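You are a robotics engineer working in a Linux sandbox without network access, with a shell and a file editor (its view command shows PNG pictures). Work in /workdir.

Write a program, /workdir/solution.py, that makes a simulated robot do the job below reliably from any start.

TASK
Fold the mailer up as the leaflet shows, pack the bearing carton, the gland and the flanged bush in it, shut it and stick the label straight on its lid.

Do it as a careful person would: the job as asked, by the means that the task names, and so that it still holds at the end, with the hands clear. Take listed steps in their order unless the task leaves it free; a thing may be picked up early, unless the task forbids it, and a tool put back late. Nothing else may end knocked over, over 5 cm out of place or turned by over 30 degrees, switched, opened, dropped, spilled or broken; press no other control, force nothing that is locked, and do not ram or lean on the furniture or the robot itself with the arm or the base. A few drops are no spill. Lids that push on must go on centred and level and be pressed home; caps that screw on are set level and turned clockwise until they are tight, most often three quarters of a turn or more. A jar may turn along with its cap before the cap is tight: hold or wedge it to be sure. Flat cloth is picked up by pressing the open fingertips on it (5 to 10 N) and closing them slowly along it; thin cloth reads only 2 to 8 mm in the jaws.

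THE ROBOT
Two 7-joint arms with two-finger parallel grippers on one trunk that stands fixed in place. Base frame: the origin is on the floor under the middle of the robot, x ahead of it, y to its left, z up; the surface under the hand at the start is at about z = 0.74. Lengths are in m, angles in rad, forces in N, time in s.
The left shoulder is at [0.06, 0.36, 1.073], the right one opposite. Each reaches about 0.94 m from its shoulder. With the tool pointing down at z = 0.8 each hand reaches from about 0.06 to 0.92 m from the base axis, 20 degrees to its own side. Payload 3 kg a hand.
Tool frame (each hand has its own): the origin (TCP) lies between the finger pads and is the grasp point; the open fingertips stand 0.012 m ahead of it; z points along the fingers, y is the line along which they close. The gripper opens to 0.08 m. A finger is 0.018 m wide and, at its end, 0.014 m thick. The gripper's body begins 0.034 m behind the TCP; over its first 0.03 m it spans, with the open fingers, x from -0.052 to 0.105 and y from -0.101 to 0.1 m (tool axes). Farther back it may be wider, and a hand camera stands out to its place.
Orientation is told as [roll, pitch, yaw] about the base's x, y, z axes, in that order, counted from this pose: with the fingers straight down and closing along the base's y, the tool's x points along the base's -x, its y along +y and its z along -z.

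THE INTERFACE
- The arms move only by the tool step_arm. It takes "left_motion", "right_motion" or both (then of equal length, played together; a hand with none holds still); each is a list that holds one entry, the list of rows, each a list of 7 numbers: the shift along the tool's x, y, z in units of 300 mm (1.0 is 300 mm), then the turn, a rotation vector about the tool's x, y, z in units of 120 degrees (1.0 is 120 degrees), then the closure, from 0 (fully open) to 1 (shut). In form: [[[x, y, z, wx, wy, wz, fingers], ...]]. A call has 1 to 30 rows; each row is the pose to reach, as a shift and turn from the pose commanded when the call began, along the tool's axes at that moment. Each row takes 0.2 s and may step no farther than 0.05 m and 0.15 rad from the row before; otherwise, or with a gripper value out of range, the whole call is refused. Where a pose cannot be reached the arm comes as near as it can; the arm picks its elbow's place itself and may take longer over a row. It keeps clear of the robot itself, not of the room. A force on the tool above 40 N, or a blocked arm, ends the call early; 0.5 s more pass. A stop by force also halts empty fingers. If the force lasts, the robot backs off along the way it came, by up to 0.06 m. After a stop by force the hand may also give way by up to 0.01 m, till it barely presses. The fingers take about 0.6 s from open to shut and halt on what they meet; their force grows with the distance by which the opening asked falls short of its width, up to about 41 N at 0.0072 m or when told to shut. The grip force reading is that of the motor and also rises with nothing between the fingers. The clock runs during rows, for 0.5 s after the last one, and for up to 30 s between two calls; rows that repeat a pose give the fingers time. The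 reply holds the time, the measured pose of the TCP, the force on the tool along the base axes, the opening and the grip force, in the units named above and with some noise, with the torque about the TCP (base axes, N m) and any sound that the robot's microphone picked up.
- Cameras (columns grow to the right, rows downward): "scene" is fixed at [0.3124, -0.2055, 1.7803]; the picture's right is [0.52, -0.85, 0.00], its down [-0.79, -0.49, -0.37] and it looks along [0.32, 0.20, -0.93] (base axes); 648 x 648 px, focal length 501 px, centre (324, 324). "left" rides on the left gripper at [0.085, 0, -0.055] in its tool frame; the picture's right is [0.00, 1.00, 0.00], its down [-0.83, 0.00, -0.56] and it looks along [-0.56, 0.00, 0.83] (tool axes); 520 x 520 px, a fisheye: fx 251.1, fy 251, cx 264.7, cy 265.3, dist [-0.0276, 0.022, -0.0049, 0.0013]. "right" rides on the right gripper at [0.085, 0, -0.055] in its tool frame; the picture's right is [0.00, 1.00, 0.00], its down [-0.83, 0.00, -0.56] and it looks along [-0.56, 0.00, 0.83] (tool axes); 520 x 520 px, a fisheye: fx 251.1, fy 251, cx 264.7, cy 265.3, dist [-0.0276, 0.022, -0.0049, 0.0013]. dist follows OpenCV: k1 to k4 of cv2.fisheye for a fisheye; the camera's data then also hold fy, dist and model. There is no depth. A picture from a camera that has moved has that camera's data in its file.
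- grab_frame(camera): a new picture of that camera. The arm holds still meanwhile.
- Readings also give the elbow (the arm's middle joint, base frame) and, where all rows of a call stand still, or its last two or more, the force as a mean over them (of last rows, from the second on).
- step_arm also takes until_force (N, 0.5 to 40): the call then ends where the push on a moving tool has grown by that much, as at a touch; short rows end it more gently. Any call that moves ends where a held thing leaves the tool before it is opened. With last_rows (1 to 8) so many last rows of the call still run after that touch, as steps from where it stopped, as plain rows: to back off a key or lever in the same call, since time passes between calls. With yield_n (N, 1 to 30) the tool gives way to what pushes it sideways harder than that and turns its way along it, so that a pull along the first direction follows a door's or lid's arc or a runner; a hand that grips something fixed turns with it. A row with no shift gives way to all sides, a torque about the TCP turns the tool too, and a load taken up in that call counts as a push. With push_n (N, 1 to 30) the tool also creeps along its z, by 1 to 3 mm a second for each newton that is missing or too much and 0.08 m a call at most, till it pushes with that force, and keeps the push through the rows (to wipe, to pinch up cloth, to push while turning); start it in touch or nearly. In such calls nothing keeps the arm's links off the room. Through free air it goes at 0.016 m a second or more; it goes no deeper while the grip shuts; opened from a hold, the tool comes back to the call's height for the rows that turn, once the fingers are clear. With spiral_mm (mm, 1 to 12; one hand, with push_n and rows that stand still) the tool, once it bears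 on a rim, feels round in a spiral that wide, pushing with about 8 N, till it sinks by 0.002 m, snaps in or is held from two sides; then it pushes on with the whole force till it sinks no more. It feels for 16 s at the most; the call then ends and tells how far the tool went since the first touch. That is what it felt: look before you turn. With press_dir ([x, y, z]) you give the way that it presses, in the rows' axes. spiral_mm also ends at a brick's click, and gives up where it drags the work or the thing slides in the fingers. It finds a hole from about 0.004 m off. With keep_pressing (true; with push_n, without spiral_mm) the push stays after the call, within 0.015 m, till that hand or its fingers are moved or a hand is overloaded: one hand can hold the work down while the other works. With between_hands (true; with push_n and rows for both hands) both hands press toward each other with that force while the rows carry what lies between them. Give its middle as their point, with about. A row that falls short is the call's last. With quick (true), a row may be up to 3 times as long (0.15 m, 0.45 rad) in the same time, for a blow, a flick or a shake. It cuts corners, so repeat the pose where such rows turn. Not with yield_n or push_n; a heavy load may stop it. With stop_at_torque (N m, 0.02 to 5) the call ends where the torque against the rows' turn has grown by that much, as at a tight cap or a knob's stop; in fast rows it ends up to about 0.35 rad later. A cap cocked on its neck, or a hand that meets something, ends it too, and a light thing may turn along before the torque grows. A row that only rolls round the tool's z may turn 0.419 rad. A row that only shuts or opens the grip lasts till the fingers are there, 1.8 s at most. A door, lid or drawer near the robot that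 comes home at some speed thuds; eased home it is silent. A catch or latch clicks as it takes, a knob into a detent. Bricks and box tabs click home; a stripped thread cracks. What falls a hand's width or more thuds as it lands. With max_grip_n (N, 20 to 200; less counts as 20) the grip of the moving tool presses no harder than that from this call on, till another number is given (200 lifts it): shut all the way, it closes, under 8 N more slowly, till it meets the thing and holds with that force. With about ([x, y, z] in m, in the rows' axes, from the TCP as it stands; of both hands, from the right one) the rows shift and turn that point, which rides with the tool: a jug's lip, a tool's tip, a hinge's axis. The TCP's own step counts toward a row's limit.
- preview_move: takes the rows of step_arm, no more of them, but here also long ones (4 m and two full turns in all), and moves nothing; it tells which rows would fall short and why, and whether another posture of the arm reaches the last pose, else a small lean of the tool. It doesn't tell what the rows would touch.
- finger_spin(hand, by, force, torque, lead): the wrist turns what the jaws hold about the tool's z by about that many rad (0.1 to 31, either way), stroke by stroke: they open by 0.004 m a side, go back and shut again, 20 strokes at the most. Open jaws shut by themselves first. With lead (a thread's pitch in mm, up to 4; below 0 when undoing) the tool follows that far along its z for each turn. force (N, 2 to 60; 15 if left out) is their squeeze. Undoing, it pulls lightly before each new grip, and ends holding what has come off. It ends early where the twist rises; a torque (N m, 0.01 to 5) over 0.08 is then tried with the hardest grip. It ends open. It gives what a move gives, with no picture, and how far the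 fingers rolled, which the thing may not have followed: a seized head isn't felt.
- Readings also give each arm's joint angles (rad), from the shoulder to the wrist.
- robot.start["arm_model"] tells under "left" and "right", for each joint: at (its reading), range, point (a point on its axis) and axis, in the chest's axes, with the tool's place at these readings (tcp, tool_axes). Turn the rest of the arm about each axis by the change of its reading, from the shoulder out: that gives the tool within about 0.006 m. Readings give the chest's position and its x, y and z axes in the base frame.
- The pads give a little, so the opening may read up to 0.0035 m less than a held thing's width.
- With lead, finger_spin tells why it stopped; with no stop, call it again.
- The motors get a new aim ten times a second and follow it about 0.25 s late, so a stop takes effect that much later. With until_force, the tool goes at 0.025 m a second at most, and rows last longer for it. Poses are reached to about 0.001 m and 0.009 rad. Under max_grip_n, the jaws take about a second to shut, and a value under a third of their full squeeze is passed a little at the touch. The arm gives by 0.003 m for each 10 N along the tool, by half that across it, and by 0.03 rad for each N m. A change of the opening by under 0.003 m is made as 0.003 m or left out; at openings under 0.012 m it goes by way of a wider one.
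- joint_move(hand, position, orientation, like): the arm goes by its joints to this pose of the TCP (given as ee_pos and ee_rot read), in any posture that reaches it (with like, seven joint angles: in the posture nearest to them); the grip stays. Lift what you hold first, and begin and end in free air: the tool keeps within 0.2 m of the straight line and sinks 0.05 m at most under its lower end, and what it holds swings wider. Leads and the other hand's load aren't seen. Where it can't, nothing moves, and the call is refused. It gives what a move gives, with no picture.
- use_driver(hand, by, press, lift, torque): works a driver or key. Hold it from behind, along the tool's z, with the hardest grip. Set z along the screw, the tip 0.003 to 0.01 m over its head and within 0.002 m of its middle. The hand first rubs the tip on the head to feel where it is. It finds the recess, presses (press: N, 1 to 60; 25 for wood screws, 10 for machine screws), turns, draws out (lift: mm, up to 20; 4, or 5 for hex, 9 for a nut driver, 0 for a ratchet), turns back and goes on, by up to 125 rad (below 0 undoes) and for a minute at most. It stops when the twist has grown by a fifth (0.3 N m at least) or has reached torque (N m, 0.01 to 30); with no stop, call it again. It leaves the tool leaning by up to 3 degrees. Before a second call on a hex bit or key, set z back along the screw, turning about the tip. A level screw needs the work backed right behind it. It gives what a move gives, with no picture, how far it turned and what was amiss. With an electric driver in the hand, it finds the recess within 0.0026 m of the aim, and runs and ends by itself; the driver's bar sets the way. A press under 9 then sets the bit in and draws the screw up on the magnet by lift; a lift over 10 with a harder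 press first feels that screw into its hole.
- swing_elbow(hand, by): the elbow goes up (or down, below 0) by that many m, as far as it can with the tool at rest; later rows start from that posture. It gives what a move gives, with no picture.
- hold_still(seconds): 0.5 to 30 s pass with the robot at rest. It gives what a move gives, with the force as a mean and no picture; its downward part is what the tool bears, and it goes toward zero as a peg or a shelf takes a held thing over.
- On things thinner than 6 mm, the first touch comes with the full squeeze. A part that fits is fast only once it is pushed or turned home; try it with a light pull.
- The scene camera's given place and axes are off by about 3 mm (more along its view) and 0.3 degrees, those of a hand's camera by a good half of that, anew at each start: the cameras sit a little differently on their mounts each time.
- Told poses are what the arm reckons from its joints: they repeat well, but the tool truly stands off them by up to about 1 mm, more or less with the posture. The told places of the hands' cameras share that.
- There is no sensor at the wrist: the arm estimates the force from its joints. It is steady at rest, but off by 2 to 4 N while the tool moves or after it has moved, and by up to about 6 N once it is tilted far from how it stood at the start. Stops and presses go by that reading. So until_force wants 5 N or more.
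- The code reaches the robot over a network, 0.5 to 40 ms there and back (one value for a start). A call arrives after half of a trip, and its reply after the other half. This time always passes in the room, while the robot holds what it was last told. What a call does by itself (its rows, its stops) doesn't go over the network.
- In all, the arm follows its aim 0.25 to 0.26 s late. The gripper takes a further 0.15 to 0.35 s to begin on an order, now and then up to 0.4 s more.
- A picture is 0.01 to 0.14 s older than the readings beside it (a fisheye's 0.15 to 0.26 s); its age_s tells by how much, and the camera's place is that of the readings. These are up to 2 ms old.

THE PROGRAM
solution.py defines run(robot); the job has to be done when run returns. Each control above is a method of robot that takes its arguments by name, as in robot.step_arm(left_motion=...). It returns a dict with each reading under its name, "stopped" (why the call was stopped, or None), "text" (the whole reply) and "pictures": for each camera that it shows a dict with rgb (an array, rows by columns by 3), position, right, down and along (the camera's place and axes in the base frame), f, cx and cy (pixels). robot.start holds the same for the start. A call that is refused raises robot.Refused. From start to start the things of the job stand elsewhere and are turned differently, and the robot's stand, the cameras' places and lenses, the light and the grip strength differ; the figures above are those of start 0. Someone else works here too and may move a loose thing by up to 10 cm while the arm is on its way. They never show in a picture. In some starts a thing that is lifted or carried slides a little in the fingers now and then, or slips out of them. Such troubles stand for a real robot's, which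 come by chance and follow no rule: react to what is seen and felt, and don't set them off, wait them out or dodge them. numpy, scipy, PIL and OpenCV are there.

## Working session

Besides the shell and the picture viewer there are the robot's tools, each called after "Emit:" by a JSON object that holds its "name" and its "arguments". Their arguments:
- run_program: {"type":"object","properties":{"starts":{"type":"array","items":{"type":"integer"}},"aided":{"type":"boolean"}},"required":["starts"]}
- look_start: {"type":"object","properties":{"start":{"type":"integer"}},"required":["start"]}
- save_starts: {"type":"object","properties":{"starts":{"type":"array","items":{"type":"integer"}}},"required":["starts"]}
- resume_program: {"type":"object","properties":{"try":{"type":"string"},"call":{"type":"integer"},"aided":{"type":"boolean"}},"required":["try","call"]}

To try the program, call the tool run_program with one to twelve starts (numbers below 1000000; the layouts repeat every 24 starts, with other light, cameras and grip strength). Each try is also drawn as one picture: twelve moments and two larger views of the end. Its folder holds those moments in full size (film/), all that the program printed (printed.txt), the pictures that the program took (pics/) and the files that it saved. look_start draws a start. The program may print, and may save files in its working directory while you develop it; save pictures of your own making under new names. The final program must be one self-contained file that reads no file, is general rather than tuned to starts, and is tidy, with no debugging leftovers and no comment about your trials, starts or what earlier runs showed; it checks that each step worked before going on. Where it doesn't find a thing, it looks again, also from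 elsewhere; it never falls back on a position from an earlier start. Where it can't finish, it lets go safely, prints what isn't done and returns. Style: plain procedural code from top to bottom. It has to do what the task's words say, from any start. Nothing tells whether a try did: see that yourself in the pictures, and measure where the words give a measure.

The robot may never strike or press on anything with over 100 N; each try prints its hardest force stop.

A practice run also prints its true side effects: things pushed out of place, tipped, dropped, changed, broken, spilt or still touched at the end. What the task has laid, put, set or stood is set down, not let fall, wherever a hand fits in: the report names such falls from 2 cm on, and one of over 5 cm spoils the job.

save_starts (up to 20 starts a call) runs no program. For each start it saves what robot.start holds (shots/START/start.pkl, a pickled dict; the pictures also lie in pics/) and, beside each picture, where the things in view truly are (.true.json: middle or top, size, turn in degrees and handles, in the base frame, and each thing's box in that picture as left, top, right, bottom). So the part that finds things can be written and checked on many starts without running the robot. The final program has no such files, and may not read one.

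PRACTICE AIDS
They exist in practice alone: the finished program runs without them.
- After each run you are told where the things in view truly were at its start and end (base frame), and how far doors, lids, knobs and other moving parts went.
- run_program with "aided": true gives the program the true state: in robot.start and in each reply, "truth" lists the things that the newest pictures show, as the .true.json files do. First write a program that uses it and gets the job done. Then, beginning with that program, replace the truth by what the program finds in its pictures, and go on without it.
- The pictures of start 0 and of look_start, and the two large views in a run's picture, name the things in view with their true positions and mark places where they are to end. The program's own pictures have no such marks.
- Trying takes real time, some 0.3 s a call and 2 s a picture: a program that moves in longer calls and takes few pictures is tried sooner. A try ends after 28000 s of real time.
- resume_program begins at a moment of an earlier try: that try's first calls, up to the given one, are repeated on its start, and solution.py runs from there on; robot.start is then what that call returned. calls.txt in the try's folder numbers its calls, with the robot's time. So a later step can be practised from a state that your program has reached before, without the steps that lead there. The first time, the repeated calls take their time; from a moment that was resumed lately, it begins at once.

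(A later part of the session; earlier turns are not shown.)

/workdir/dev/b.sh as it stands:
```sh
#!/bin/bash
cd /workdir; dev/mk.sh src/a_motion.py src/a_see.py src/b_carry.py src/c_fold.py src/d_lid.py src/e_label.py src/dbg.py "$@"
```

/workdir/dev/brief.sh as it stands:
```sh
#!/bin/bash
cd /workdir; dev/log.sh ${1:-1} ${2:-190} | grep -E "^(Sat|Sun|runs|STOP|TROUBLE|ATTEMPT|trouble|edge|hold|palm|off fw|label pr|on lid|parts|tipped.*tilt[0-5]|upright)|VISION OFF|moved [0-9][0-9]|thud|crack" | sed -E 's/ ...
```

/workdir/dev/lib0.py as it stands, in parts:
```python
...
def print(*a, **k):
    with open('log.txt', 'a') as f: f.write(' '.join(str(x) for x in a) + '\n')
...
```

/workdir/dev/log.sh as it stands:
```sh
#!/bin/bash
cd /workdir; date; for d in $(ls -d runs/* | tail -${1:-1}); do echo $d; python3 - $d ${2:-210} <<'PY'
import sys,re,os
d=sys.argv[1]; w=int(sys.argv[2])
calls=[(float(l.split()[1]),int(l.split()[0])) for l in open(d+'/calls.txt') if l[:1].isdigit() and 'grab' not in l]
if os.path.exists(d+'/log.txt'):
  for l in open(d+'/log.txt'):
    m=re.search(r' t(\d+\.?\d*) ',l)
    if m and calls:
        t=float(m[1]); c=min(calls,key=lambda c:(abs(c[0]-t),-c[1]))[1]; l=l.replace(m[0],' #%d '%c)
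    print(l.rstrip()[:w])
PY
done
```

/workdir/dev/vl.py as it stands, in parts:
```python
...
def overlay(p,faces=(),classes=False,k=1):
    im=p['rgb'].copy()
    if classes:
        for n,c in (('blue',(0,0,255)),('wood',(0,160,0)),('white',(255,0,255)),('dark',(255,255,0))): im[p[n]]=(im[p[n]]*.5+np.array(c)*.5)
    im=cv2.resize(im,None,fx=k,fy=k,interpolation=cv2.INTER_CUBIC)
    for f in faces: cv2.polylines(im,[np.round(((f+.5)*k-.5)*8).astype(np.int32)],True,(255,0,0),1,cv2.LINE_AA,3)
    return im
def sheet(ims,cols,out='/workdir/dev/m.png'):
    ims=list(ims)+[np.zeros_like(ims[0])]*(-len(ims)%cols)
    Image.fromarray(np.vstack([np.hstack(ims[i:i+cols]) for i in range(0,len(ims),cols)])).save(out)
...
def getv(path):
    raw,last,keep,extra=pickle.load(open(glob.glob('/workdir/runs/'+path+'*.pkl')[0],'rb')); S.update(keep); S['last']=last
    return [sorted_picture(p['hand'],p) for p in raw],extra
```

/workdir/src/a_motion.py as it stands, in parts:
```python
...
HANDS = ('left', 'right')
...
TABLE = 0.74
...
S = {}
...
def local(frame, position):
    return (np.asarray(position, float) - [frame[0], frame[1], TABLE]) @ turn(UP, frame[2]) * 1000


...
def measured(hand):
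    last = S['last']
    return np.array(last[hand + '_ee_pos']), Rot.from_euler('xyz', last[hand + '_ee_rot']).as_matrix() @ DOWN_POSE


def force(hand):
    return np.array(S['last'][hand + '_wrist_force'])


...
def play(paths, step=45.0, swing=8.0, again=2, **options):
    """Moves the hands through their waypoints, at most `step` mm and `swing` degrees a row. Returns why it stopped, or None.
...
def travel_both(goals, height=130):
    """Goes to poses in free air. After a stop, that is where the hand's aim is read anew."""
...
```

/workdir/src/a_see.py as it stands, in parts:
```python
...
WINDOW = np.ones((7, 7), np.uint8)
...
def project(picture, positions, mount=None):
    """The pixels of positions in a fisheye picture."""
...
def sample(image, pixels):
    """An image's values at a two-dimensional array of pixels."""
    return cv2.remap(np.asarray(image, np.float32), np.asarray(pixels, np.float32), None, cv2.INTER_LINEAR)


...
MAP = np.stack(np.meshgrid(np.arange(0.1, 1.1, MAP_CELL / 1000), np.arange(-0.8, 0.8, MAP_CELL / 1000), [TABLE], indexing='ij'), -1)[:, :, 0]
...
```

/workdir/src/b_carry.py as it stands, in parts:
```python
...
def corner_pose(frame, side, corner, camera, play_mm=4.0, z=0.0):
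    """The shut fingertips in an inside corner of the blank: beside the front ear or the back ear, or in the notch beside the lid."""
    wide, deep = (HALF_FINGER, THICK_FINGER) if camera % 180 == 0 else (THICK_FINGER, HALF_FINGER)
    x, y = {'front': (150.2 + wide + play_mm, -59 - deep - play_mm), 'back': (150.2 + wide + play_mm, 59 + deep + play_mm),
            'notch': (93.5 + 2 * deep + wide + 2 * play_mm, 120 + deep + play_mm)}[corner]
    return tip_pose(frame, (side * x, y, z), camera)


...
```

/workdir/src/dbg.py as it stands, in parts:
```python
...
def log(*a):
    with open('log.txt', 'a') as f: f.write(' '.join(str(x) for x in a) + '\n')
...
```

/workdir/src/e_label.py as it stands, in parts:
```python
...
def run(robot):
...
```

Emit:
{"name": "run_program", "arguments": {"starts": [33,29,46,28], "aided": true}}

```text
start 33: the program ran to its end; ended at 205 s after 194 calls; force stops 3, the hardest at 44 N; side effects: none; picture: runs/095_start33/film.png
truly, at the start (base frame, m): mailer middle [0.34, -0.046, 0.741], turned -76.0 degrees; bearing carton middle [0.287, 0.299, 0.748], turned -15.0 degrees; mailer inside top [0.344, -0.045, 0.743], turned -76.0 degrees; gland middle [0.597, 0.372, 0.748], turned -167.0 degrees; flanged bush middle [0.483, 0.295, 0.749], turned 106.0 degrees; label middle [0.374, -0.368, 0.815], turned -79.0 degrees; mailer right lid wing middle [0.544, -0.109, 0.741], turned to 0.0 degrees (shut 90.0, open 0.0); leaflet middle [0.807, -0.084, 0.873], turned -85.0 degrees; mailer lid middle [0.516, -0.001, 0.741], turned to -0.0 degrees (shut 90.0, open 0.0); mailer tuck flap middle [0.6, 0.02, 0.741], turned to -0.0 degrees (shut 90.0, open 0.0); mailer right back ear middle [0.457, -0.141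, 0.741], turned to 0.0 degrees (shut 90.0, open 0.0); mailer back wall middle [0.429, -0.023, 0.741], turned to -0.0 degrees (shut 90.0, open 0.0); mailer right outer wall middle [0.372, -0.173, 0.741], turned to -0.0 degrees (shut 90.0, open 0.0); mailer right wall top middle [0.381, -0.208, 0.741], turned to 0.0 degrees (shut 90.0, open 0.0); mailer left lid wing middle [0.489, 0.106, 0.741], turned to 0.0 degrees (shut 90.0, open 0.0); mailer right inner wall middle [0.39, -0.242, 0.741], turned to 0.0 degrees (shut 90.0, open 0.0)
truly, at the end (base frame, m): mailer middle [0.304, 0.09, 0.742], turned -89.0 degrees; bearing carton middle [0.474, 0.421, 0.748], turned 8.0 degrees; mailer inside top [0.308, 0.09, 0.743], turned -89.0 degrees; gland middle [0.597, 0.372, 0.748], turned -167.0 degrees; flanged bush middle [0.554, 0.46, 0.749], turned 149.0 degrees; label middle [0.374, -0.368, 0.815], turned -79.0 degrees; mailer right front ear middle [0.217, -0.033, 0.742], turned to -0.0 degrees (shut 90.0, open 0.0); mailer left back ear middle [0.392, 0.214, 0.742], turned to 0.0 degrees (shut 90.0, open 0.0); mailer left wall top middle [0.3, 0.257, 0.742], turned to 0.0 degrees (shut 90.0, open 0.0); mailer left inner wall middle [0.299, 0.292, 0.742], turned to 0.0 degrees (shut 90.0, open 0.0); mailer left outer wall middle [0.301, 0.221, 0.742], turned to 0.0 degrees (shut 90.0, open 0.0); mailer right wall top middle [0.309, -0.076, 0.742], turned to 0.7 degrees (shut 90.0, open 0.0); mailer right inner wall middle [0.309, -0.112, 0.742], turned to 0.7 degrees (shut 90.0, open 0.0); mailer right outer wall middle [0.308, -0.041, 0.742], turned to 0.0 degrees (shut 90.0, open 0.0); mailer left lid wing middle [0.484, 0.206, 0.742], turned to -0.0 degrees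 (shut 90.0, open 0.0); mailer back wall middle [0.396, 0.093, 0.742], turned to -0.0 degrees (shut 90.0, open 0.0)
truly, parts that move: mailer right lid wing turns from 90 (shut) to 0 (open) degrees: 0 at the start, 0 to 0.8 on the way, 0.3 at the end; mailer lid turns from 90 (shut) to 0 (open) degrees: -0 at the start, -0.3 to -0 on the way, 0 at the end; mailer tuck flap turns from 90 (shut) to 0 (open) degrees: -0 at the start, -0 to -0 on the way, -0 at the end; mailer right back ear turns from 90 (shut) to 0 (open) degrees: 0 at the start, -0.2 to 0 on the way, 0 at the end; mailer back wall turns from 90 (shut) to 0 (open) degrees: -0 at the start, -0 to 0.1 on the way, -0 at the end; mailer right outer wall turns from 90 (shut) to 0 (open) degrees: -0 at the start, -0 to 0.1 on the way, 0 at the end; mailer right wall top turns from 90 (shut) to 0 (open) degrees: 0 at the start, 0 to 0.7 on the way, 0.7 at the end; mailer left lid wing turns from 90 (shut) to 0 (open) degrees: 0 at the start, 0 to 0 on the way, -0 at the end
Stopped, as the mailer did not come to the edge. Not done: raising the front wall, folding the mailer up, packing the parts, shutting the lid, sticking the label on.

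start 29: the program ran to its end; ended at 82 s after 65 calls; force stops 2, the hardest at 45 N; side effects: none; picture: runs/095_start29/film.png
truly, at the start (base frame, m): mailer middle [0.602, -0.041, 0.742], turned 98.0 degrees; bearing carton middle [0.725, 0.402, 0.748], turned 92.0 degrees; mailer inside top [0.598, -0.042, 0.743], turned 98.0 degrees; gland middle [0.616, 0.238, 0.748], turned -158.0 degrees; flanged bush middle [0.48, 0.274, 0.749], turned -9.0 degrees; label middle [0.556, -0.374, 0.815], turned -63.0 degrees; mailer left outer wall middle [0.62, -0.171, 0.742], turned to 0.1 degrees (shut 90.0, open 0.0); mailer left wall top middle [0.625, -0.206, 0.742], turned to -0.0 degrees (shut 90.0, open 0.0); mailer left front ear middle [0.708, -0.149, 0.742], turned to 0.0 degrees (shut 90.0, open 0.0); mailer left inner wall middle [0.63, -0.241, 0.742], turned to -0.0 degrees (shut 90.0, open 0.0); mailer left back ear middle [0.53, -0.174, 0.742], turned to 0.0 degrees (shut 90.0, open 0.0); label feeder middle [0.595, -0.355, 0.777], turned -63.0 degrees; mailer front wall middle [0.692, -0.028, 0.742], turned to 0.0 degrees (shut 90.0, open 0.0); mailer right inner wall middle [0.574, 0.159, 0.742], turned to 0.0 degrees (shut 90.0, open 0.0); mailer back wall middle [0.511, -0.054, 0.742], turned to -0.0 degrees (shut 90.0, open 0.0); mailer right wall top middle [0.579, 0.124, 0.742], turned to -0.0 degrees (shut 90.0, open 0.0)
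truly, at the end (base frame, m): mailer middle [0.618, -0.035, 0.742], turned 100.0 degrees; bearing carton middle [0.74, 0.461, 0.748], turned 99.0 degrees; mailer inside top [0.615, -0.036, 0.743], turned 100.0 degrees; gland middle [0.621, 0.459, 0.748], turned -140.0 degrees; flanged bush middle [0.48, 0.274, 0.749], turned -9.0 degrees; label middle [0.556, -0.374, 0.815], turned -63.0 degrees; mailer left back ear middle [0.55, -0.17, 0.742], turned to 0.5 degrees (shut 90.0, open 0.0); mailer right front ear middle [0.687, 0.1, 0.742], turned to 0.2 degrees (shut 90.0, open 0.0); mailer right wall top middle [0.59, 0.129, 0.742], turned to 0.1 degrees (shut 90.0, open 0.0); mailer right outer wall middle [0.596, 0.094, 0.742], turned to -0.0 degrees (shut 90.0, open 0.0); mailer right inner wall middle [0.584, 0.164, 0.742], turned to 0.1 degrees (shut 90.0, open 0.0); mailer left wall top middle [0.647, -0.199, 0.742], turned to 0.3 degrees (shut 90.0, open 0.0); mailer left outer wall middle [0.641, -0.164, 0.742], turned to 0.2 degrees (shut 90.0, open 0.0); mailer left inner wall middle [0.653, -0.234, 0.742], turned to 0.2 degrees (shut 90.0, open 0.0); mailer left lid wing middle [0.458, -0.176, 0.742], turned to 0.6 degrees (shut 90.0, open 0.0); label feeder middle [0.595, -0.355, 0.777], turned -63.0 degrees
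truly, parts that move: mailer left outer wall turns from 90 (shut) to 0 (open) degrees: 0.1 at the start, 0 to 0.2 on the way, 0.2 at the end; mailer left wall top turns from 90 (shut) to 0 (open) degrees: -0 at the start, -0.1 to 0.3 on the way, 0.3 at the end; mailer left front ear turns from 90 (shut) to 0 (open) degrees: 0 at the start, 0 to 0 on the way, -0 at the end; mailer left inner wall turns from 90 (shut) to 0 (open) degrees: -0 at the start, -0 to 0.2 on the way, 0.2 at the end; mailer left back ear turns from 90 (shut) to 0 (open) degrees: 0 at the start, 0 to 0.5 on the way, 0.5 at the end; mailer front wall turns from 90 (shut) to 0 (open) degrees: 0 at the start, 0 to 0 on the way, 0 at the end; mailer right inner wall turns from 90 (shut) to 0 (open) degrees: 0 at the start, 0 to 0.1 on the way, 0.1 at the end; mailer back wall turns from 90 (shut) to 0 (open) degrees: -0 at the start, -0 to -0 on the way, -0 at the end
Stopped, as the hands have no room to slide the mailer. Not done: raising the front wall, folding the mailer up, packing the parts, shutting the lid, sticking the label on.

start 46: the program ran to its end; ended at 165 s after 181 calls; force stops 0; side effects: none; picture: runs/095_start46/film.png
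truly, at the start (base frame, m): mailer middle [0.638, 0.017, 0.741], turned 151.0 degrees; bearing carton middle [0.753, 0.386, 0.748], turned -136.0 degrees; mailer inside top [0.636, 0.013, 0.743], turned 151.0 degrees; gland middle [0.579, 0.36, 0.748], turned -62.0 degrees; flanged bush middle [0.793, 0.296, 0.749], turned 170.0 degrees; label middle [0.728, -0.354, 0.815], turned -82.0 degrees; mailer lid middle [0.551, -0.142, 0.741], turned to -0.0 degrees (shut 90.0, open 0.0); mailer back wall middle [0.594, -0.064, 0.741], turned to -0.0 degrees (shut 90.0, open 0.0); mailer right lid wing middle [0.453, -0.089, 0.741], turned to 0.0 degrees (shut 90.0, open 0.0); mailer right back ear middle [0.488, -0.004, 0.741], turned to 0.0 degrees (shut 90.0, open 0.0); mailer tuck flap middle [0.509, -0.218, 0.741], turned to -0.0 degrees (shut 90.0, open 0.0); mailer left lid wing middle [0.648, -0.196, 0.741], turned to 0.0 degrees (shut 90.0, open 0.0); mailer left back ear middle [0.701, -0.121, 0.741], turned to 0.0 degrees (shut 90.0, open 0.0); mailer right outer wall middle [0.523, 0.08, 0.741], turned to -0.0 degrees (shut 90.0, open 0.0); mailer right wall top middle [0.491, 0.097, 0.741], turned to -0.0 degrees (shut 90.0, open 0.0); mailer left outer wall middle [0.753, -0.046, 0.741], turned to -0.0 degrees (shut 90.0, open 0.0)
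truly, at the end (base frame, m): mailer middle [0.69, 0.021, 0.742], turned 161.0 degrees; bearing carton middle [0.753, 0.386, 0.748], turned -136.0 degrees; mailer inside top [0.688, 0.017, 0.743], turned 161.0 degrees; gland middle [0.649, 0.42, 0.748], turned -84.0 degrees; flanged bush middle [0.793, 0.296, 0.749], turned 170.0 degrees; label middle [0.728, -0.354, 0.815], turned -82.0 degrees; mailer right front ear middle [0.605, 0.146, 0.742], turned to -0.0 degrees (shut 90.0, open 0.0); mailer left back ear middle [0.775, -0.104, 0.742], turned to 0.0 degrees (shut 90.0, open 0.0); mailer right wall top middle [0.532, 0.076, 0.742], turned to 0.0 degrees (shut 90.0, open 0.0); mailer right inner wall middle [0.499, 0.087, 0.742], turned to 0.0 degrees (shut 90.0, open 0.0); mailer right outer wall middle [0.566, 0.064, 0.742], turned to 0.0 degrees (shut 90.0, open 0.0); mailer left wall top middle [0.847, -0.034, 0.742], turned to 0.0 degrees (shut 90.0, open 0.0); mailer left inner wall middle [0.881, -0.045, 0.742], turned to 0.0 degrees (shut 90.0, open 0.0); mailer left outer wall middle [0.814, -0.022, 0.742], turned to -0.0 degrees (shut 90.0, open 0.0); mailer left lid wing middle [0.735, -0.187, 0.742], turned to 0.0 degrees (shut 90.0, open 0.0); mailer back wall middle [0.66, -0.065, 0.742], turned to -0.0 degrees (shut 90.0, open 0.0)
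truly, parts that move: mailer lid turns from 90 (shut) to 0 (open) degrees: -0 at the start, -0 to -0 on the way, -0 at the end; mailer back wall turns from 90 (shut) to 0 (open) degrees: -0 at the start, -0 to -0 on the way, -0 at the end; mailer right lid wing turns from 90 (shut) to 0 (open) degrees: 0 at the start, 0 to 0 on the way, 0 at the end; mailer right back ear turns from 90 (shut) to 0 (open) degrees: 0 at the start, 0 to 0 on the way, 0 at the end; mailer tuck flap turns from 90 (shut) to 0 (open) degrees: -0 at the start, -0 to -0 on the way, -0 at the end; mailer left lid wing turns from 90 (shut) to 0 (open) degrees: 0 at the start, 0 to 0 on the way, 0 at the end; mailer left back ear turns from 90 (shut) to 0 (open) degrees: 0 at the start, 0 to 0 on the way, 0 at the end; mailer right outer wall turns from 90 (shut) to 0 (open) degrees: -0 at the start, -0 to -0 on the way, 0 at the end
Stopped, as the mailer did not come to the edge. Not done: raising the front wall, folding the mailer up, packing the parts, shutting the lid, sticking the label on.

start 28: the program ran to its end; ended at 257 s after 174 calls; force stops 3, the hardest at 40 N; side effects: sp box front is still touched; sp box right front ear is still touched; picture: runs/095_start28/film.png
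truly, at the start (base frame, m): mailer middle [0.451, -0.084, 0.741], turned -91.0 degrees; bearing carton middle [0.571, 0.138, 0.748], turned 106.0 degrees; mailer inside top [0.455, -0.084, 0.743], turned -91.0 degrees; gland middle [0.397, 0.25, 0.748], turned 152.0 degrees; flanged bush middle [0.311, 0.153, 0.749], turned 173.0 degrees; label middle [0.534, -0.365, 0.815], turned -95.0 degrees; label feeder middle [0.576, -0.369, 0.777], turned -95.0 degrees; mailer right lid wing middle [0.631, -0.199, 0.741], turned to 0.0 degrees (shut 90.0, open 0.0); mailer right back ear middle [0.539, -0.207, 0.741], turned to 0.0 degrees (shut 90.0, open 0.0); mailer right inner wall middle [0.447, -0.286, 0.741], turned to 0.0 degrees (shut 90.0, open 0.0); mailer left inner wall middle [0.456, 0.118, 0.741], turned to 0.0 degrees (shut 90.0, open 0.0); mailer right wall top middle [0.447, -0.25, 0.741], turned to 0.0 degrees (shut 90.0, open 0.0); mailer left wall top middle [0.455, 0.083, 0.741], turned to 0.0 degrees (shut 90.0, open 0.0); mailer right outer wall middle [0.448, -0.215, 0.741], turned to -0.0 degrees (shut 90.0, open 0.0); mailer left outer wall middle [0.454, 0.047, 0.741], turned to -0.0 degrees (shut 90.0, open 0.0); mailer left back ear middle [0.544, 0.036, 0.741], turned to 0.0 degrees (shut 90.0, open 0.0)
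truly, at the end (base frame, m): mailer middle [0.482, 0.088, 0.741], turned -90.0 degrees; bearing carton middle [0.65, 0.321, 0.748], turned 86.0 degrees; mailer inside top [0.486, 0.088, 0.743], turned -90.0 degrees; gland middle [0.391, 0.481, 0.748], turned 169.0 degrees; flanged bush middle [0.572, 0.401, 0.749], turned -153.0 degrees; label middle [0.534, -0.365, 0.815], turned -95.0 degrees; mailer right front ear middle [0.442, -0.007, 0.778], turned to 87.9 degrees (shut 90.0, open 0.0); mailer front wall middle [0.416, 0.089, 0.773], turned to 77.7 degrees (shut 90.0, open 0.0); mailer left inner wall middle [0.483, 0.268, 0.805], turned to 1.3 degrees (shut 90.0, open 0.0); mailer right outer wall middle [0.481, -0.043, 0.742], turned to 0.3 degrees (shut 90.0, open 0.0); mailer right wall top middle [0.481, -0.078, 0.742], turned to 0.7 degrees (shut 90.0, open 0.0); mailer left wall top middle [0.483, 0.241, 0.783], turned to 1.2 degrees (shut 90.0, open 0.0); mailer right back ear middle [0.549, -0.007, 0.782], turned to 89.3 degrees (shut 90.0, open 0.0); mailer right inner wall middle [0.481, -0.114, 0.743], turned to 0.3 degrees (shut 90.0, open 0.0); mailer left outer wall middle [0.483, 0.213, 0.761], turned to 37.2 degrees (shut 90.0, open 0.0); mailer back wall middle [0.567, 0.088, 0.762], turned to 38.7 degrees (shut 90.0, open 0.0)
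truly, parts that move: mailer right lid wing turns from 90 (shut) to 0 (open) degrees: 0 at the start, 0 to 1.4 on the way, 1.4 at the end; mailer right back ear turns from 90 (shut) to 0 (open) degrees: 0 at the start, 0 to 172 on the way, 89.3 at the end; mailer right inner wall turns from 90 (shut) to 0 (open) degrees: 0 at the start, 0 to 0.3 on the way, 0.3 at the end; mailer left inner wall turns from 90 (shut) to 0 (open) degrees: 0 at the start, 0 to 6.1 on the way, 1.3 at the end; mailer right wall top turns from 90 (shut) to 0 (open) degrees: 0 at the start, 0 to 0.8 on the way, 0.7 at the end; mailer left wall top turns from 90 (shut) to 0 (open) degrees: 0 at the start, 0 to 6.9 on the way, 1.2 at the end; mailer right outer wall turns from 90 (shut) to 0 (open) degrees: -0 at the start, -0 to 7.5 on the way, 0.3 at the end; mailer left outer wall turns from 90 (shut) to 0 (open) degrees: -0 at the start, -0 to 84.9 on the way, 37.2 at the end
Stopped, as a move was stopped: stopped in row 5 (right hand): the force on the tool passed its limit at 40 N (the readings are from after the stop); the commanded pose is now the measured one. Not done: folding the mailer up, packing the parts, shutting the lid, sticking the label on.
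```

```bash
cd /workdir && dev/brief.sh 4
```

```text
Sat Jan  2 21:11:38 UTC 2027
runs/095_start28
edge 0.252 work [  0.465   0.09  -90.   ] from [ 4.5100e-01 -8.4000e-02 -9.1207e+01]
hold {'left': (-1, 'back', 270), 'right': (1, 'front', 270)} 17 17
STOP stopped in row 3 (right hand): the force on the tool passed its limit at 40 N (the reading [] [[0.087, 0.644, 0.384, 2.166, -0.567, 0.433, 0.906], [0.269, 0.325, -0.042, 2.85, -0.396, -
hold {'left': (-1, 'back', 270), 'right': (1, 'front', 270)} 17 17
STOP stopped in row 4 (right hand): the force on the tool passed its limit at 40 N (the reading [] [[0.094, 0.644, 0.382, 2.169, -0.576, 0.421, 0.913], [0.232, 0.33, -0.035, 2.831, -0.546, -
hold {'left': (-1, 'back', 270), 'right': (1, 'front', 270)} 17 17
upright #102 L(-176.7 86.4 233.5) g79.9 R(75.1 -58.1 63.6) g3.0 M(2.2 4.0 0.6)
off fw 91.6 bw 86.0 #159 L(-94.4 8.3 114.2) g30.0 R(74.6 -55.0 35.5) g3.0 M(-1.7 2.4 0.2)
STOP stopped in row 5 (right hand): the force on the tool passed its limit at 40 N (the reading [] [[1.658, -0.44, -1.831, 2.679, -0.182, 0.428, -0.01], [0.311, 0.525, 0.408, 2.368, -0.255, 
TROUBLE a move was stopped: stopped in row 5 (right hand): the force on the tool passed its limit at 40 N (the readings are from after the stop); the commanded pose is now the measured one
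trouble #173 L(-251.6 -3.8 110.1) g40.5 R(76.4 -58.3 36.1) g7.8 M(1.1 8.1 -0.8)
runs/095_start29
edge 0.402 work [  0.52   0.11 -90.  ] from [ 6.0200e-01 -4.0000e-02  9.7994e+01]
hold {'left': (1, 'back', 270), 'right': (-1, 'front', 90)} 2 51
STOP stopped in row 2 (left hand): the force on the tool passed its limit at 45 N  [[0.042, 0.595, 0.379, 2.258, -0.59, 0.384, -2.086], [0.218, 0.819, 0.04, 1.723, -0.052, 0.
hold {'left': (1, 'front', 270), 'right': (-1, 'back', 0)} 19 51
STOP stopped in row 3 (left hand): the force on the tool passed its limit at 40 N  [[-0.042, 0.834, 0.41, 1.787, -0.527, 0.63, -2.321], [0.447, 0.567, -0.124, 2.253, 0.199, 0
v14 lr #62 fit 0 err(-0.9 -0.1 0.0) moved 19.9
hold {'left': (1, 'back', 270), 'right': (-1, 'front', 90)} 1 50
TROUBLE the hands have no room to slide the mailer
trouble #62 L(161.8 -70.8 142.6) g0.0 R(-159.1 83.5 142.4) g0.0 M(0.9 0.1 -0.0)
runs/095_start33
edge 0.194 work [  0.385   0.09  -90.   ] from [ 3.4000e-01 -4.6000e-02 -7.5847e+01]
STOP stopped in row 6 (left hand): the held thing left the tool; the commanded pose is now the  [] [[-0.14, 0.398, 0.019, 2.447, -0.031, 0.3, 0.051], [-0.037, -0.241, -0.131, 2.588, -0.047, 
hold {'left': (-1, 'notch', 270), 'right': (1, 'notch', 270)} 14 14
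STOP stopped in row 11 (right hand): the force on the tool passed its limit at 44 N (the readin [] [[0.182, 0.422, 0.127, 2.58, -0.367, 0.148, 0.668], [0.6, 0.511, 0.038, 2.365, -0.094, 0.27
v13 lr #59 fit 0 err(0.6 1.0 0.1) moved 13.3
hold {'left': (-1, 'notch', 270), 'right': (1, 'notch', 270)} 4 4
hold {'left': (-1, 'back', 270), 'right': (1, 'front', 270)} 2 2
hold {'left': (-1, 'back', 270), 'right': (1, 'front', 270)} 2 2
hold {'left': (-1, 'back', 270), 'right': (1, 'front', 270)} 2 2
hold {'left': (-1, 'back', 270), 'right': (1, 'front', 270)} 2 2
hold {'left': (-1, 'back', 270), 'right': (1, 'front', 270)} 2 2
hold {'left': (-1, 'back', 270), 'right': (1, 'front', 270)} 2 2
hold {'left': (-1, 'back', 270), 'right': (1, 'front', 270)} 2 2
STOP stopped in row 4 (right hand): the force on the tool passed its limit at 40 N (the reading [] [[0.096, 0.339, 0.019, 2.801, -0.82, 0.009, 0.958], [0.852, 0.337, -0.017, 2.812, -0.663, -
hold {'left': (-1, 'back', 270), 'right': (1, 'front', 270)} 2 2
STOP stopped in row 4 (right hand): the force on the tool passed its limit at 40 N (the reading [] [[0.117, 0.34, -0.012, 2.798, -0.843, 0.0, 0.974], [0.859, 0.335, -0.031, 2.817, -0.7, -0.0
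hold {'left': (-1, 'back', 270), 'right': (1, 'front', 270)} 2 2
TROUBLE the mailer did not come to the edge
trouble #191 L(-167.9 73.6 142.5) g0.0 R(168.4 -81.7 142.6) g0.0 M(-0.3 0.1 0.1)
runs/095_start46
edge 0.452 work [  0.57   0.09 -90.  ] from [6.39000e-01 1.60000e-02 1.51163e+02]
hold {'left': (1, 'front', 270), 'right': (-1, 'back', 0)} 8 39
STOP out of reach ['ar as the arm can: row 7 (row 7: the arm is stretched; short by 0.009 m and 0.035 rad)'] [[0.113, 0.613, 0.251, 2.18, -0.387, 0.391, -1.222], [0.354, 1.47, -0.089, 0.478,
hold {'left': (1, 'front', 270), 'right': (-1, 'back', 0)} 6 38
STOP out of reach ['ar as the arm can: row 1 (row 1: the arm is stretched; short by 0.007 m and 0.017 rad)'] [[0.112, 0.613, 0.258, 2.183, -0.387, 0.386, -1.203], [0.328, 1.473, 0.005, 0.469
hold {'left': (1, 'front', 270), 'right': (-1, 'back', 0)} 6 37
STOP out of reach ['ar as the arm can: row 1 (row 1: the arm is stretched; short by 0.003 m and 0.0 rad)'] [[0.108, 0.579, 0.251, 2.217, -0.368, 0.386, -1.244], [0.293, 1.463, 0.08, 0.464, -
hold {'left': (1, 'front', 270), 'right': (-1, 'back', 0)} 6 37
STOP out of reach ['ar as the arm can: row 1 (row 1: the arm is stretched; short by 0.004 m and 0.0 rad)'] [[0.101, 0.581, 0.255, 2.22, -0.389, 0.375, -1.227], [0.312, 1.464, 0.009, 0.457, -
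hold {'left': (1, 'front', 270), 'right': (-1, 'back', 0)} 6 37
STOP out of reach ['ar as the arm can: row 2 (row 2: the arm is stretched; short by 0.004 m and 0.0 rad)'] [[0.084, 0.588, 0.271, 2.218, -0.391, 0.38, -1.23], [0.312, 1.452, 0.005, 0.487, -0
hold {'left': (1, 'front', 270), 'right': (-1, 'back', 0)} 6 37
STOP out of reach ['ar as the arm can: row 1 (row 1: the arm is stretched; short by 0.004 m and 0.0 rad)'] [[0.079, 0.585, 0.278, 2.211, -0.417, 0.398, -1.204], [0.314, 1.445, 0.003, 0.497, 
hold {'left': (1, 'front', 270), 'right': (-1, 'back', 0)} 6 37
STOP out of reach ['ar as the arm can: row 1 (row 1: the arm is stretched; short by 0.003 m and 0.0 rad)'] [[0.07, 0.585, 0.286, 2.217, -0.419, 0.391, -1.206], [0.316, 1.457, -0.002, 0.473, 
hold {'left': (1, 'front', 270), 'right': (-1, 'back', 0)} 6 37
STOP out of reach ['ar as the arm can: row 2 (row 2: the arm is stretched; short by 0.003 m and 0.0 rad)'] [[0.08, 0.59, 0.272, 2.215, -0.41, 0.384, -1.215], [0.314, 1.45, 0.007, 0.49, -0.01
hold {'left': (1, 'front', 270), 'right': (-1, 'back', 0)} 6 37
STOP out of reach ['ar as the arm can: row 2 (row 2: the arm is stretched; short by 0.004 m and 0.0 rad)'] [[0.072, 0.59, 0.283, 2.213, -0.422, 0.387, -1.206], [0.307, 1.506, 0.03, 0.391, -0
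hold {'left': (1, 'front', 270), 'right': (-1, 'back', 0)} 6 37
STOP out of reach ['ar as the arm can: row 1 (row 1: the arm is stretched; short by 0.004 m and 0.0 rad)'] [[0.058, 0.586, 0.295, 2.215, -0.429, 0.396, -1.203], [0.314, 1.457, 0.007, 0.473, 
hold {'left': (1, 'front', 270), 'right': (-1, 'back', 0)} 6 37
STOP out of reach ['ar as the arm can: row 3 (row 3: the arm is stretched; short by 0.004 m and 0.0 rad)'] [[0.051, 0.599, 0.295, 2.211, -0.44, 0.379, -1.197], [0.312, 1.468, 0.009, 0.464, -
hold {'left': (1, 'front', 270), 'right': (-1, 'back', 0)} 6 37
STOP out of reach ['ar as the arm can: row 1 (row 1: the arm is stretched; short by 0.004 m and 0.0 rad)'] [[0.044, 0.588, 0.307, 2.215, -0.454, 0.393, -1.183], [0.288, 1.428, 0.08, 0.532, -
hold {'left': (1, 'front', 270), 'right': (-1, 'back', 0)} 6 37
STOP out of reach ['ar as the arm can: row 1 (row 1: the arm is stretched; short by 0.004 m and 0.0 rad)'] [[0.03, 0.592, 0.321, 2.21, -0.456, 0.41, -1.185], [0.298, 1.497, 0.065, 0.401, -0.
TROUBLE the mailer did not come to the edge
trouble #178 L(174.1 -76.8 149.8) g0.0 R(-167.0 83.3 152.5) g0.0 M(1.2 -0.0 0.1)
```

```bash
cd /workdir && python3 - <<'E'
import subprocess
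o=subprocess.run('dev/log.sh 4 330',shell=True,capture_output=True,text=True).stdout.split('runs/')
for b in o[1:]:
    L=[l.replace('the force on the tool passed its limit','F') for l in b.split('\n')]
    if 'start28' in L[0]:
        i=[k for k,l in enumerate(L) if l.startswith('hold')][0]; print('\n'.join(L[i:i+9])); print('...'); print('\n'.join(L[-16:]))
    if 'start29' in L[0]: print(L[0]); print('\n'.join(L[-14:]))
E
sed -n '52,70p' runs/095_start28/calls.txt | tr '\n' ';'; echo; sed -n '168,176p' runs/095_start28/calls.txt | tr '\n' ';'; echo; sed -n '38,64p' runs/095_start29/calls.txt | tr '\n' ';'
```

```text
hold {'left': (-1, 'back', 270), 'right': (1, 'front', 270)} 17 17
v12 lr #52 fit 0 err(0.1 0.1 -0.1) moved 0.5
STOP stopped in row 3 (right hand): F at 40 N (the reading [] [[0.087, 0.644, 0.384, 2.166, -0.567, 0.433, 0.906], [0.269, 0.325, -0.042, 2.85, -0.396, -0.033, 0.649]]
slid #57 L(4.3 173.4 12.0) F(-1 -0 0) g0.0 R(343.5 17.9 12.6) F(-1 -2 -1) g10.0 M(173.8 95.7 -1.3)
v13 lr #59 fit 0 err(-0.1 0.1 0.1) moved 0.5
hold {'left': (-1, 'back', 270), 'right': (1, 'front', 270)} 17 17
v14 lr #65 fit 0 err(0.1 -0.1 -0.0) moved 0.3
STOP stopped in row 4 (right hand): F at 40 N (the reading [] [[0.094, 0.644, 0.382, 2.169, -0.576, 0.421, 0.913], [0.232, 0.33, -0.035, 2.831, -0.546, -0.021, 0.77]]
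slid #70 L(7.4 172.0 12.3) F(0 -0 -0) g0.0 R(340.9 19.0 12.6) F(1 -0 -2) g0.0 M(173.7 95.6 -1.3)
...
ear held #154 L(-94.7 100.3 48.9) F(-1 -0 1) g3.0 R(75.8 -65.6 35.2) F(-1 1 -2) g3.0 M(-0.5 0.4 -0.1)
back up fw 78.2 bw 85.3 #156 L(-95.9 9.4 44.5) F(-3 4 1) g3.0 R(76.5 -66.7 34.3) F(1 -4 -2) g3.0 M(-0.6 -2.4 0.9)
clamped fw 92.3 bw 86.2 #157 L(-96.4 9.6 44.0) F(-2 5 -2) g3.0 R(76.2 -57.2 35.9) F(4 -10 10) g3.0 M(-1.3 -1.4 1.1)
off fw 91.6 bw 86.0 #159 L(-94.4 8.3 114.2) F(1 -1 -1) g30.0 R(74.6 -55.0 35.5) F(0 -5 9) g3.0 M(-1.7 2.4 0.2)
v24 l #161 fit 6/7/62/55/23 err(-0.9 0.4 0.1) moved 3.6
tipped #164 L(-215.2 -4.4 60.9) F(-1 -2 1) g79.9 R(81.5 -58.2 38.5) F(2 -4 8) g3.0 M(3.1 -0.4 0.2) tilt7
under #165 L(-193.9 -4.7 58.1) F(-2 -1 1) g79.9 R(81.4 -58.2 38.2) F(1 -4 10) g3.0 M(3.1 -0.4 0.2) tilt7
level #166 L(-185.0 -4.8 69.0) F(-1 -1 -1) g79.9 R(76.7 -58.0 35.5) F(1 -3 12) g3.0 M(0.7 0.3 -0.3) tilt1
raised #167 L(-57.2 -4.5 120.8) F(-1 -2 0) g79.9 R(77.1 -58.1 35.8) F(-1 -1 8) g3.0 M(1.0 0.4 -0.1)
rest #168 L(-201.3 -4.6 186.0) F(2 -0 1) g79.9 R(77.0 -58.1 35.8) F(0 0 7) g3.0 M(1.0 0.4 -0.2)
v25 l #170 fit 6/7/58 err(-0.8 0.4 0.1) moved 1.5
loose fw 86.2 bw 87.0 #172 L(-179.8 -25.3 233.1) F(0 -1 -0) g79.9 R(76.5 -59.2 34.8) F(1 -4 12) g8.4 M(0.4 0.0 -0.2)
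STOP stopped in row 5 (right hand): F at 40 N (the reading [] [[1.658, -0.44, -1.831, 2.679, -0.182, 0.428, -0.01], [0.311, 0.525, 0.408, 2.368, -0.255, 0.206, -0.668]]
TROUBLE a move was stopped: stopped in row 5 (right hand): F at 40 N (the readings are from after the stop); the commanded pose is now the measured one
trouble #173 L(-251.6 -3.8 110.1) F(-1 -1 -0) g40.5 R(76.4 -58.3 36.1) F(-2 -1 1) g7.8 M(1.1 8.1 -0.8)

095_start29
hold {'left': (1, 'back', 270), 'right': (-1, 'front', 90)} 2 51
v11 lr #40 fit 0 err(0.4 -0.2 0.1) moved 0.8
STOP stopped in row 2 (left hand): F at 45 N (the readings [] [[0.042, 0.595, 0.379, 2.258, -0.59, 0.384, -2.086], [0.218, 0.819, 0.04, 1.723, -0.052, 0.602, 0.15]]
slid #46 L(173.3 164.8 13.1) F(-0 -0 -1) g0.0 R(-164.0 45.8 12.0) F(2 0 -0) g0.0 M(4.2 106.6 -4.2)
v12 lr #48 fit 0 err(0.6 -0.1 -0.1) moved 5.2
hold {'left': (1, 'front', 270), 'right': (-1, 'back', 0)} 19 51
v13 lr #54 fit 0 err(-0.8 -0.5 -0.1) moved 0.8
STOP stopped in row 3 (left hand): F at 40 N (the readings [] [[-0.042, 0.834, 0.41, 1.787, -0.527, 0.63, -2.321], [0.447, 0.567, -0.124, 2.253, 0.199, 0.328, 1.59]]
slid #60 L(-32.5 58.4 13.6) F(0 -5 -0) g0.0 R(-29.0 417.0 12.1) F(2 -1 1) g0.0 M(-36.7 237.1 -64.9)
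v14 lr #62 fit 0 err(-0.9 -0.1 0.0) moved 19.9
hold {'left': (1, 'back', 270), 'right': (-1, 'front', 90)} 1 50
TROUBLE the hands have no room to slide the mailer
trouble #62 L(161.8 -70.8 142.6) F(0 -2 0) g0.0 R(-159.1 83.5 142.4) F(2 2 1) g0.0 M(0.9 0.1 -0.0)

52 70.9 s hold_still;53 70.9 s grab_frame;54 70.9 s grab_frame;55 73.1 s step_arm;56 74.4 s step_arm;57 75.4 s step_arm;58 76.5 s step_arm;59 77.5 s hold_still;60 77.5 s grab_frame;61 77.6 s grab_frame;62 79.2 s step_arm;63 79.9 s step_arm;64 80.7 s step_arm;65 81.7 s hold_still;66 81.7 s grab_frame;67 81.8 s grab_frame;68 83.8 s step_arm;69 85.0 s step_arm;70 86.2 s step_arm;
168 251.3 s step_arm;169 252.8 s step_arm;170 253.8 s hold_still;171 253.8 s grab_frame;172 255.3 s step_arm;173 256.9 s step_arm;174 256.9 s grab_frame;
38 56.9 s step_arm;39 59.5 s step_arm;40 60.5 s hold_still;41 60.5 s grab_frame;42 60.5 s grab_frame;43 62.5 s step_arm;44 63.8 s step_arm;45 65.1 s step_arm;46 65.9 s step_arm;47 67.2 s step_arm;48 68.2 s hold_still;49 68.2 s grab_frame;50 68.2 s grab_frame;51 71.8 s step_arm;52 72.5 s step_arm;53 73.2 s step_arm;54 74.2 s hold_still;55 74.2 s grab_frame;56 74.2 s grab_frame;57 76.2 s step_arm;58 77.5 s step_arm;59 78.8 s step_arm;60 79.8 s step_arm;61 81.0 s step_arm;62 82.0 s hold_still;63 82.1 s grab_frame;64 82.1 s grab_frame;
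```

```bash
cd /workdir && cat > src/t9.py <<'E'
def FIRST():
    F=S['frame']; hold={'left': (-1, 'back', 270), 'right': (1, 'front', 270)}
    def poses(pl,z): return {h:[corner_pose(F,*hold[h],pl,z)] for h in HANDS}
    travel_both({h: corner_pose(F,*hold[h],9,10) for h in HANDS},20)
    for z in (2.5,1.6,1.0,0.4,-0.6,-1.6):
        n=0; zs=[]
        for k in range(4):
            for pl in (12,4):
                n+=bool(play(poses(pl,z),3,again=0)); zs.append([local(F,measured(h)[0])[2]-12 for h in HANDS]+[force(h)[2] for h in HANDS])
        log('z',z,'stops',n,np.round(np.median(zs,0),1))
STOP_AT=9
E
sed -i "s/'unsure': /'unsure': /" src/dbg.py; dev/b.sh src/t9.py
```

```text
(no output)
```

Emit:
{"name": "resume_program", "arguments": {"try": "095_start28", "call": 54, "aided": true}}

```text
start 28: the program ran to its end; ended at 142 s after 53 calls; force stops 7, the hardest at 95 N; side effects: none; picture: runs/096_start28/film.png
truly, at the start (base frame, m): mailer middle [0.451, -0.084, 0.741], turned -91.0 degrees; bearing carton middle [0.571, 0.138, 0.748], turned 106.0 degrees; mailer inside top [0.455, -0.084, 0.743], turned -91.0 degrees; gland middle [0.397, 0.25, 0.748], turned 152.0 degrees; flanged bush middle [0.311, 0.153, 0.749], turned 173.0 degrees; label middle [0.534, -0.365, 0.815], turned -95.0 degrees; label feeder middle [0.576, -0.369, 0.777], turned -95.0 degrees; mailer right lid wing middle [0.631, -0.199, 0.741], turned to 0.0 degrees (shut 90.0, open 0.0); mailer right back ear middle [0.539, -0.207, 0.741], turned to 0.0 degrees (shut 90.0, open 0.0); mailer right inner wall middle [0.447, -0.286, 0.741], turned to 0.0 degrees (shut 90.0, open 0.0); mailer left inner wall middle [0.456, 0.118, 0.741],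 turned to 0.0 degrees (shut 90.0, open 0.0); mailer right wall top middle [0.447, -0.25, 0.741], turned to 0.0 degrees (shut 90.0, open 0.0); mailer left wall top middle [0.455, 0.083, 0.741], turned to 0.0 degrees (shut 90.0, open 0.0); mailer right outer wall middle [0.448, -0.215, 0.741], turned to -0.0 degrees (shut 90.0, open 0.0); mailer left outer wall middle [0.454, 0.047, 0.741], turned to -0.0 degrees (shut 90.0, open 0.0); mailer left back ear middle [0.544, 0.036, 0.741], turned to 0.0 degrees (shut 90.0, open 0.0)
truly, at the end (base frame, m): mailer middle [0.451, -0.084, 0.741], turned -91.0 degrees; bearing carton middle [0.65, 0.321, 0.748], turned 86.0 degrees; mailer inside top [0.455, -0.084, 0.743], turned -91.0 degrees; gland middle [0.391, 0.481, 0.748], turned 169.0 degrees; flanged bush middle [0.572, 0.401, 0.749], turned -153.0 degrees; label middle [0.534, -0.365, 0.815], turned -95.0 degrees; label feeder middle [0.576, -0.369, 0.777], turned -95.0 degrees; mailer right inner wall middle [0.447, -0.286, 0.741], turned to 0.0 degrees (shut 90.0, open 0.0); mailer right wall top middle [0.447, -0.25, 0.741], turned to 0.0 degrees (shut 90.0, open 0.0); mailer right outer wall middle [0.448, -0.215, 0.741], turned to -0.0 degrees (shut 90.0, open 0.0); mailer right back ear middle [0.539, -0.207, 0.741], turned to 0.0 degrees (shut 90.0, open 0.0); mailer right front ear middle [0.358, -0.203, 0.741], turned to -0.0 degrees (shut 90.0, open 0.0); mailer right lid wing middle [0.631, -0.199, 0.741], turned to 0.0 degrees (shut 90.0, open 0.0); mailer left inner wall middle [0.456, 0.118, 0.741], turned to 0.0 degrees (shut 90.0, open 0.0); mailer left wall top middle [0.455, 0.083, 0.741], turned to 0.0 degrees (shut 90.0, open 0.0); mailer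 back wall middle [0.543, -0.086, 0.741], turned to -0.0 degrees (shut 90.0, open 0.0)
truly, parts that move: mailer right lid wing turns from 90 (shut) to 0 (open) degrees: 0 at the start, 0 to 0 on the way, 0 at the end; mailer right back ear turns from 90 (shut) to 0 (open) degrees: 0 at the start, 0 to 0 on the way, 0 at the end; mailer right inner wall turns from 90 (shut) to 0 (open) degrees: 0 at the start, 0 to 0 on the way, 0 at the end; mailer left inner wall turns from 90 (shut) to 0 (open) degrees: 0 at the start, 0 to 0 on the way, 0 at the end; mailer right wall top turns from 90 (shut) to 0 (open) degrees: 0 at the start, 0 to 0 on the way, 0 at the end; mailer left wall top turns from 90 (shut) to 0 (open) degrees: 0 at the start, 0 to 0 on the way, 0 at the end; mailer right outer wall turns from 90 (shut) to 0 (open) degrees: -0 at the start, -0 to -0 on the way, -0 at the end; mailer left outer wall turns from 90 (shut) to 0 (open) degrees: -0 at the start, -0 to -0 on the way, -0 at the end
The mailer is folded, packed, shut and labelled.
```

```bash
cd /workdir && dev/log.sh 1 120
```

```text
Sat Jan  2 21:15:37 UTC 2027
runs/096_start28
z 2.5 stops 0 [ 2.2  2.1 -0.4 -0.7]
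z 1.6 stops 0 [ 1.4  1.3 -0.3 -1.5]
z 1.0 stops 0 [ 0.9  1.1 -0.6 -1.8]
z 0.4 stops 0 [ 0.2  0.6 -0.2 -1.2]
STOP stopped in row 4 (right hand): the force on the tool passed its limit at 57 N (the reading [] [[0.08, 0.646, 0.384,
STOP stopped in row 4 (right hand): the force on the tool passed its limit at 50 N (the reading [] [[0.082, 0.648, 0.384
STOP stopped in row 4 (right hand): the force on the tool passed its limit at 58 N (the reading [] [[0.086, 0.646, 0.382
z -0.6 stops 3 [0.1 0.4 2.6 1.8]
STOP stopped in row 4 (right hand): the force on the tool passed its limit at 95 N (the reading [] [[0.089, 0.646, 0.377
STOP stopped in row 4 (right hand): the force on the tool passed its limit at 66 N (the reading [] [[0.089, 0.646, 0.375
STOP stopped in row 4 (right hand): the force on the tool passed its limit at 85 N (the reading [] [[0.093, 0.646, 0.375
STOP stopped in row 4 (right hand): the force on the tool passed its limit at 69 N (the reading [] [[0.094, 0.644, 0.374
z -1.6 stops 4 [0.2 0.3 2.6 2.6]
== STAGE done, 4 left #103 M(-0.2 -0.2 -0.1)
```

```bash
cd /workdir && for f in runs/0[5-8]*/log.txt runs/09[0-1]*/log.txt; do grep -B1 "^STOP.*limit" $f | grep -v '^--' | sed -E 's/the force on the tool passed its limit at//; s/\(the read.*//; s/stopped in //' | cut -c1-110 | paste - - | sed "s|^|$(basename $(dirname $f) | cut -c1-3) |"; done | cut -c1-170 | tail -40
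```

```text
054 edge t69 L(-169.8 73.8 102.7) F(-2 -1 1) g0.0 R(169.0 -71.8 102.5) F(-1 0 1) g0.0 M(0.1 1.4 0.6) 	STOP row 4 (left hand):  40 N 
056 STOP row 6 (right hand):  43 N 	
058 back 60 t161 L(-76.5 -63.5 53.8) F(-7 -8 3) g3.0 R(97.4 41.4 60.3) F(10 13 5) g3.2 M(0.6 -10.6 -2.6) bw=40 fw=	STOP row 6 (left hand):  40 N 
060 seen t134 L(-73.9 -58.4 121.5) F(-1 -1 2) g30.0 R(74.5 -59.3 36.8) F(2 2 1) g2.7 M(0.0 0.0 0.0) fw=90 rbe=89 r	STOP row 5 (right hand):  40 N 
061 go  t136 L(-130.4 -87.7 86.4) F(-2 -2 2) g0.0 R(74.3 -59.2 36.7) F(-0 -0 1) g2.7 M(-0.1 0.1 -0.0) fw=90 rbe=89	STOP row 2 (right hand):  40 N 
066 STOP row 5 (right hand):  40 N 	
067 a195 [90.0 69.9 22.6 tabX 26.1 z 65.9] t208 L(-90.8 -4.5 77.3) F(-11 -5 18) g29.0 R(76.9 -58.0 35.0) F(6 1 12)	STOP row 3 (left hand):  55 N 
068 a200 [89.5 72.7 19.8 tabX 26.5 z 66.2] tilt -2.19 t213 L(-89.3 -3.9 77.4) F(-7 -6 19) g28.0 R(76.2 -57.7 35.3)	STOP row 2 (left hand):  53 N 
078 preload [89.4 73.7 98.7 tabX 83.2 z 3.1] fw 83.9 bw 90.6 t213.8 L(-94.3 -4.7 38.7) F(7 -3 12) g17.3 R(76.0 -60	STOP row 1 (right hand):  40 N 
079 z15 [90.4 79.3 101.0 tabX 92.1 z 1.7] fw 83.3 bw 88.9 t216.6 L(-94.8 -5.1 37.1) F(-1 -7 26) g10.5 R(75.9 -59.8	STOP row 3 (left hand):  50 N 
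081 open t298.4 L(-47.6 -19.7 26.4) F(-2 1 3) g49.3 R(260.1 -40.3 211.6) F(0 2 -2) g0.0 M(-3.5 -1.7 -0.9) 	STOP row 2 (left hand):  70 N 
089 caged t86.5 L(-159.9 73.6 12.3) F(-2 -2 1) g0.0 R(160.6 -73.3 12.7) F(0 -1 -0) g0.0 M(-0.5 -0.3 0.1) 	STOP row 18 (left hand):  56 N 
090 29 1.2 r0.386 -0.29 0.43 0.38 2.62 -0.97 0.19 -0.21 F[-1.  2.  0.] | r0.422 0.87 0.42 -0.14 2.58 0.38 0.15 1.6	STOP row 2 (left hand):  44 N 
```

```bash
cd /workdir && cat > dev/w1.py <<'E'
exec(open('/workdir/dev/vl.py').read())
P,o=getv('095_start33/v01'); ims=[]
line=lambda x:np.array([(x,y,TABLE) for y in np.r_[np.linspace(-.7,.7,50),np.linspace(.7,-.7,50)]])
for p in P[1:]:
    ims.append(overlay(p,[project(p,line(0.2))]))
    seen=np.uint8(sample(p['wood'],project(p,MAP))>0.5); print(np.round(p['position'],3),MAP[cv2.erode(seen,WINDOW)[:,np.abs(MAP[0,:,1])<0.5].argmax(axis=0)[::40]-3,0,0])
sheet(ims,3)
E
python3 dev/w1.py
```

```text
[ 0.489 -0.448  1.144] [0.202 0.196 0.194 0.198 0.194 0.588 0.648 0.63  0.188 0.188 1.094 1.094
 1.094]
[0.33  0.139 1.027] [0.54  0.506 0.484 0.312 0.474 0.592 0.65  0.626 0.2   0.202 0.202 0.226
 0.264]
[ 0.33  -0.222  1.027] [0.252 0.218 0.202 0.202 0.202 0.2   0.65  0.63  0.358 0.378 0.504 0.574
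 0.652]
```

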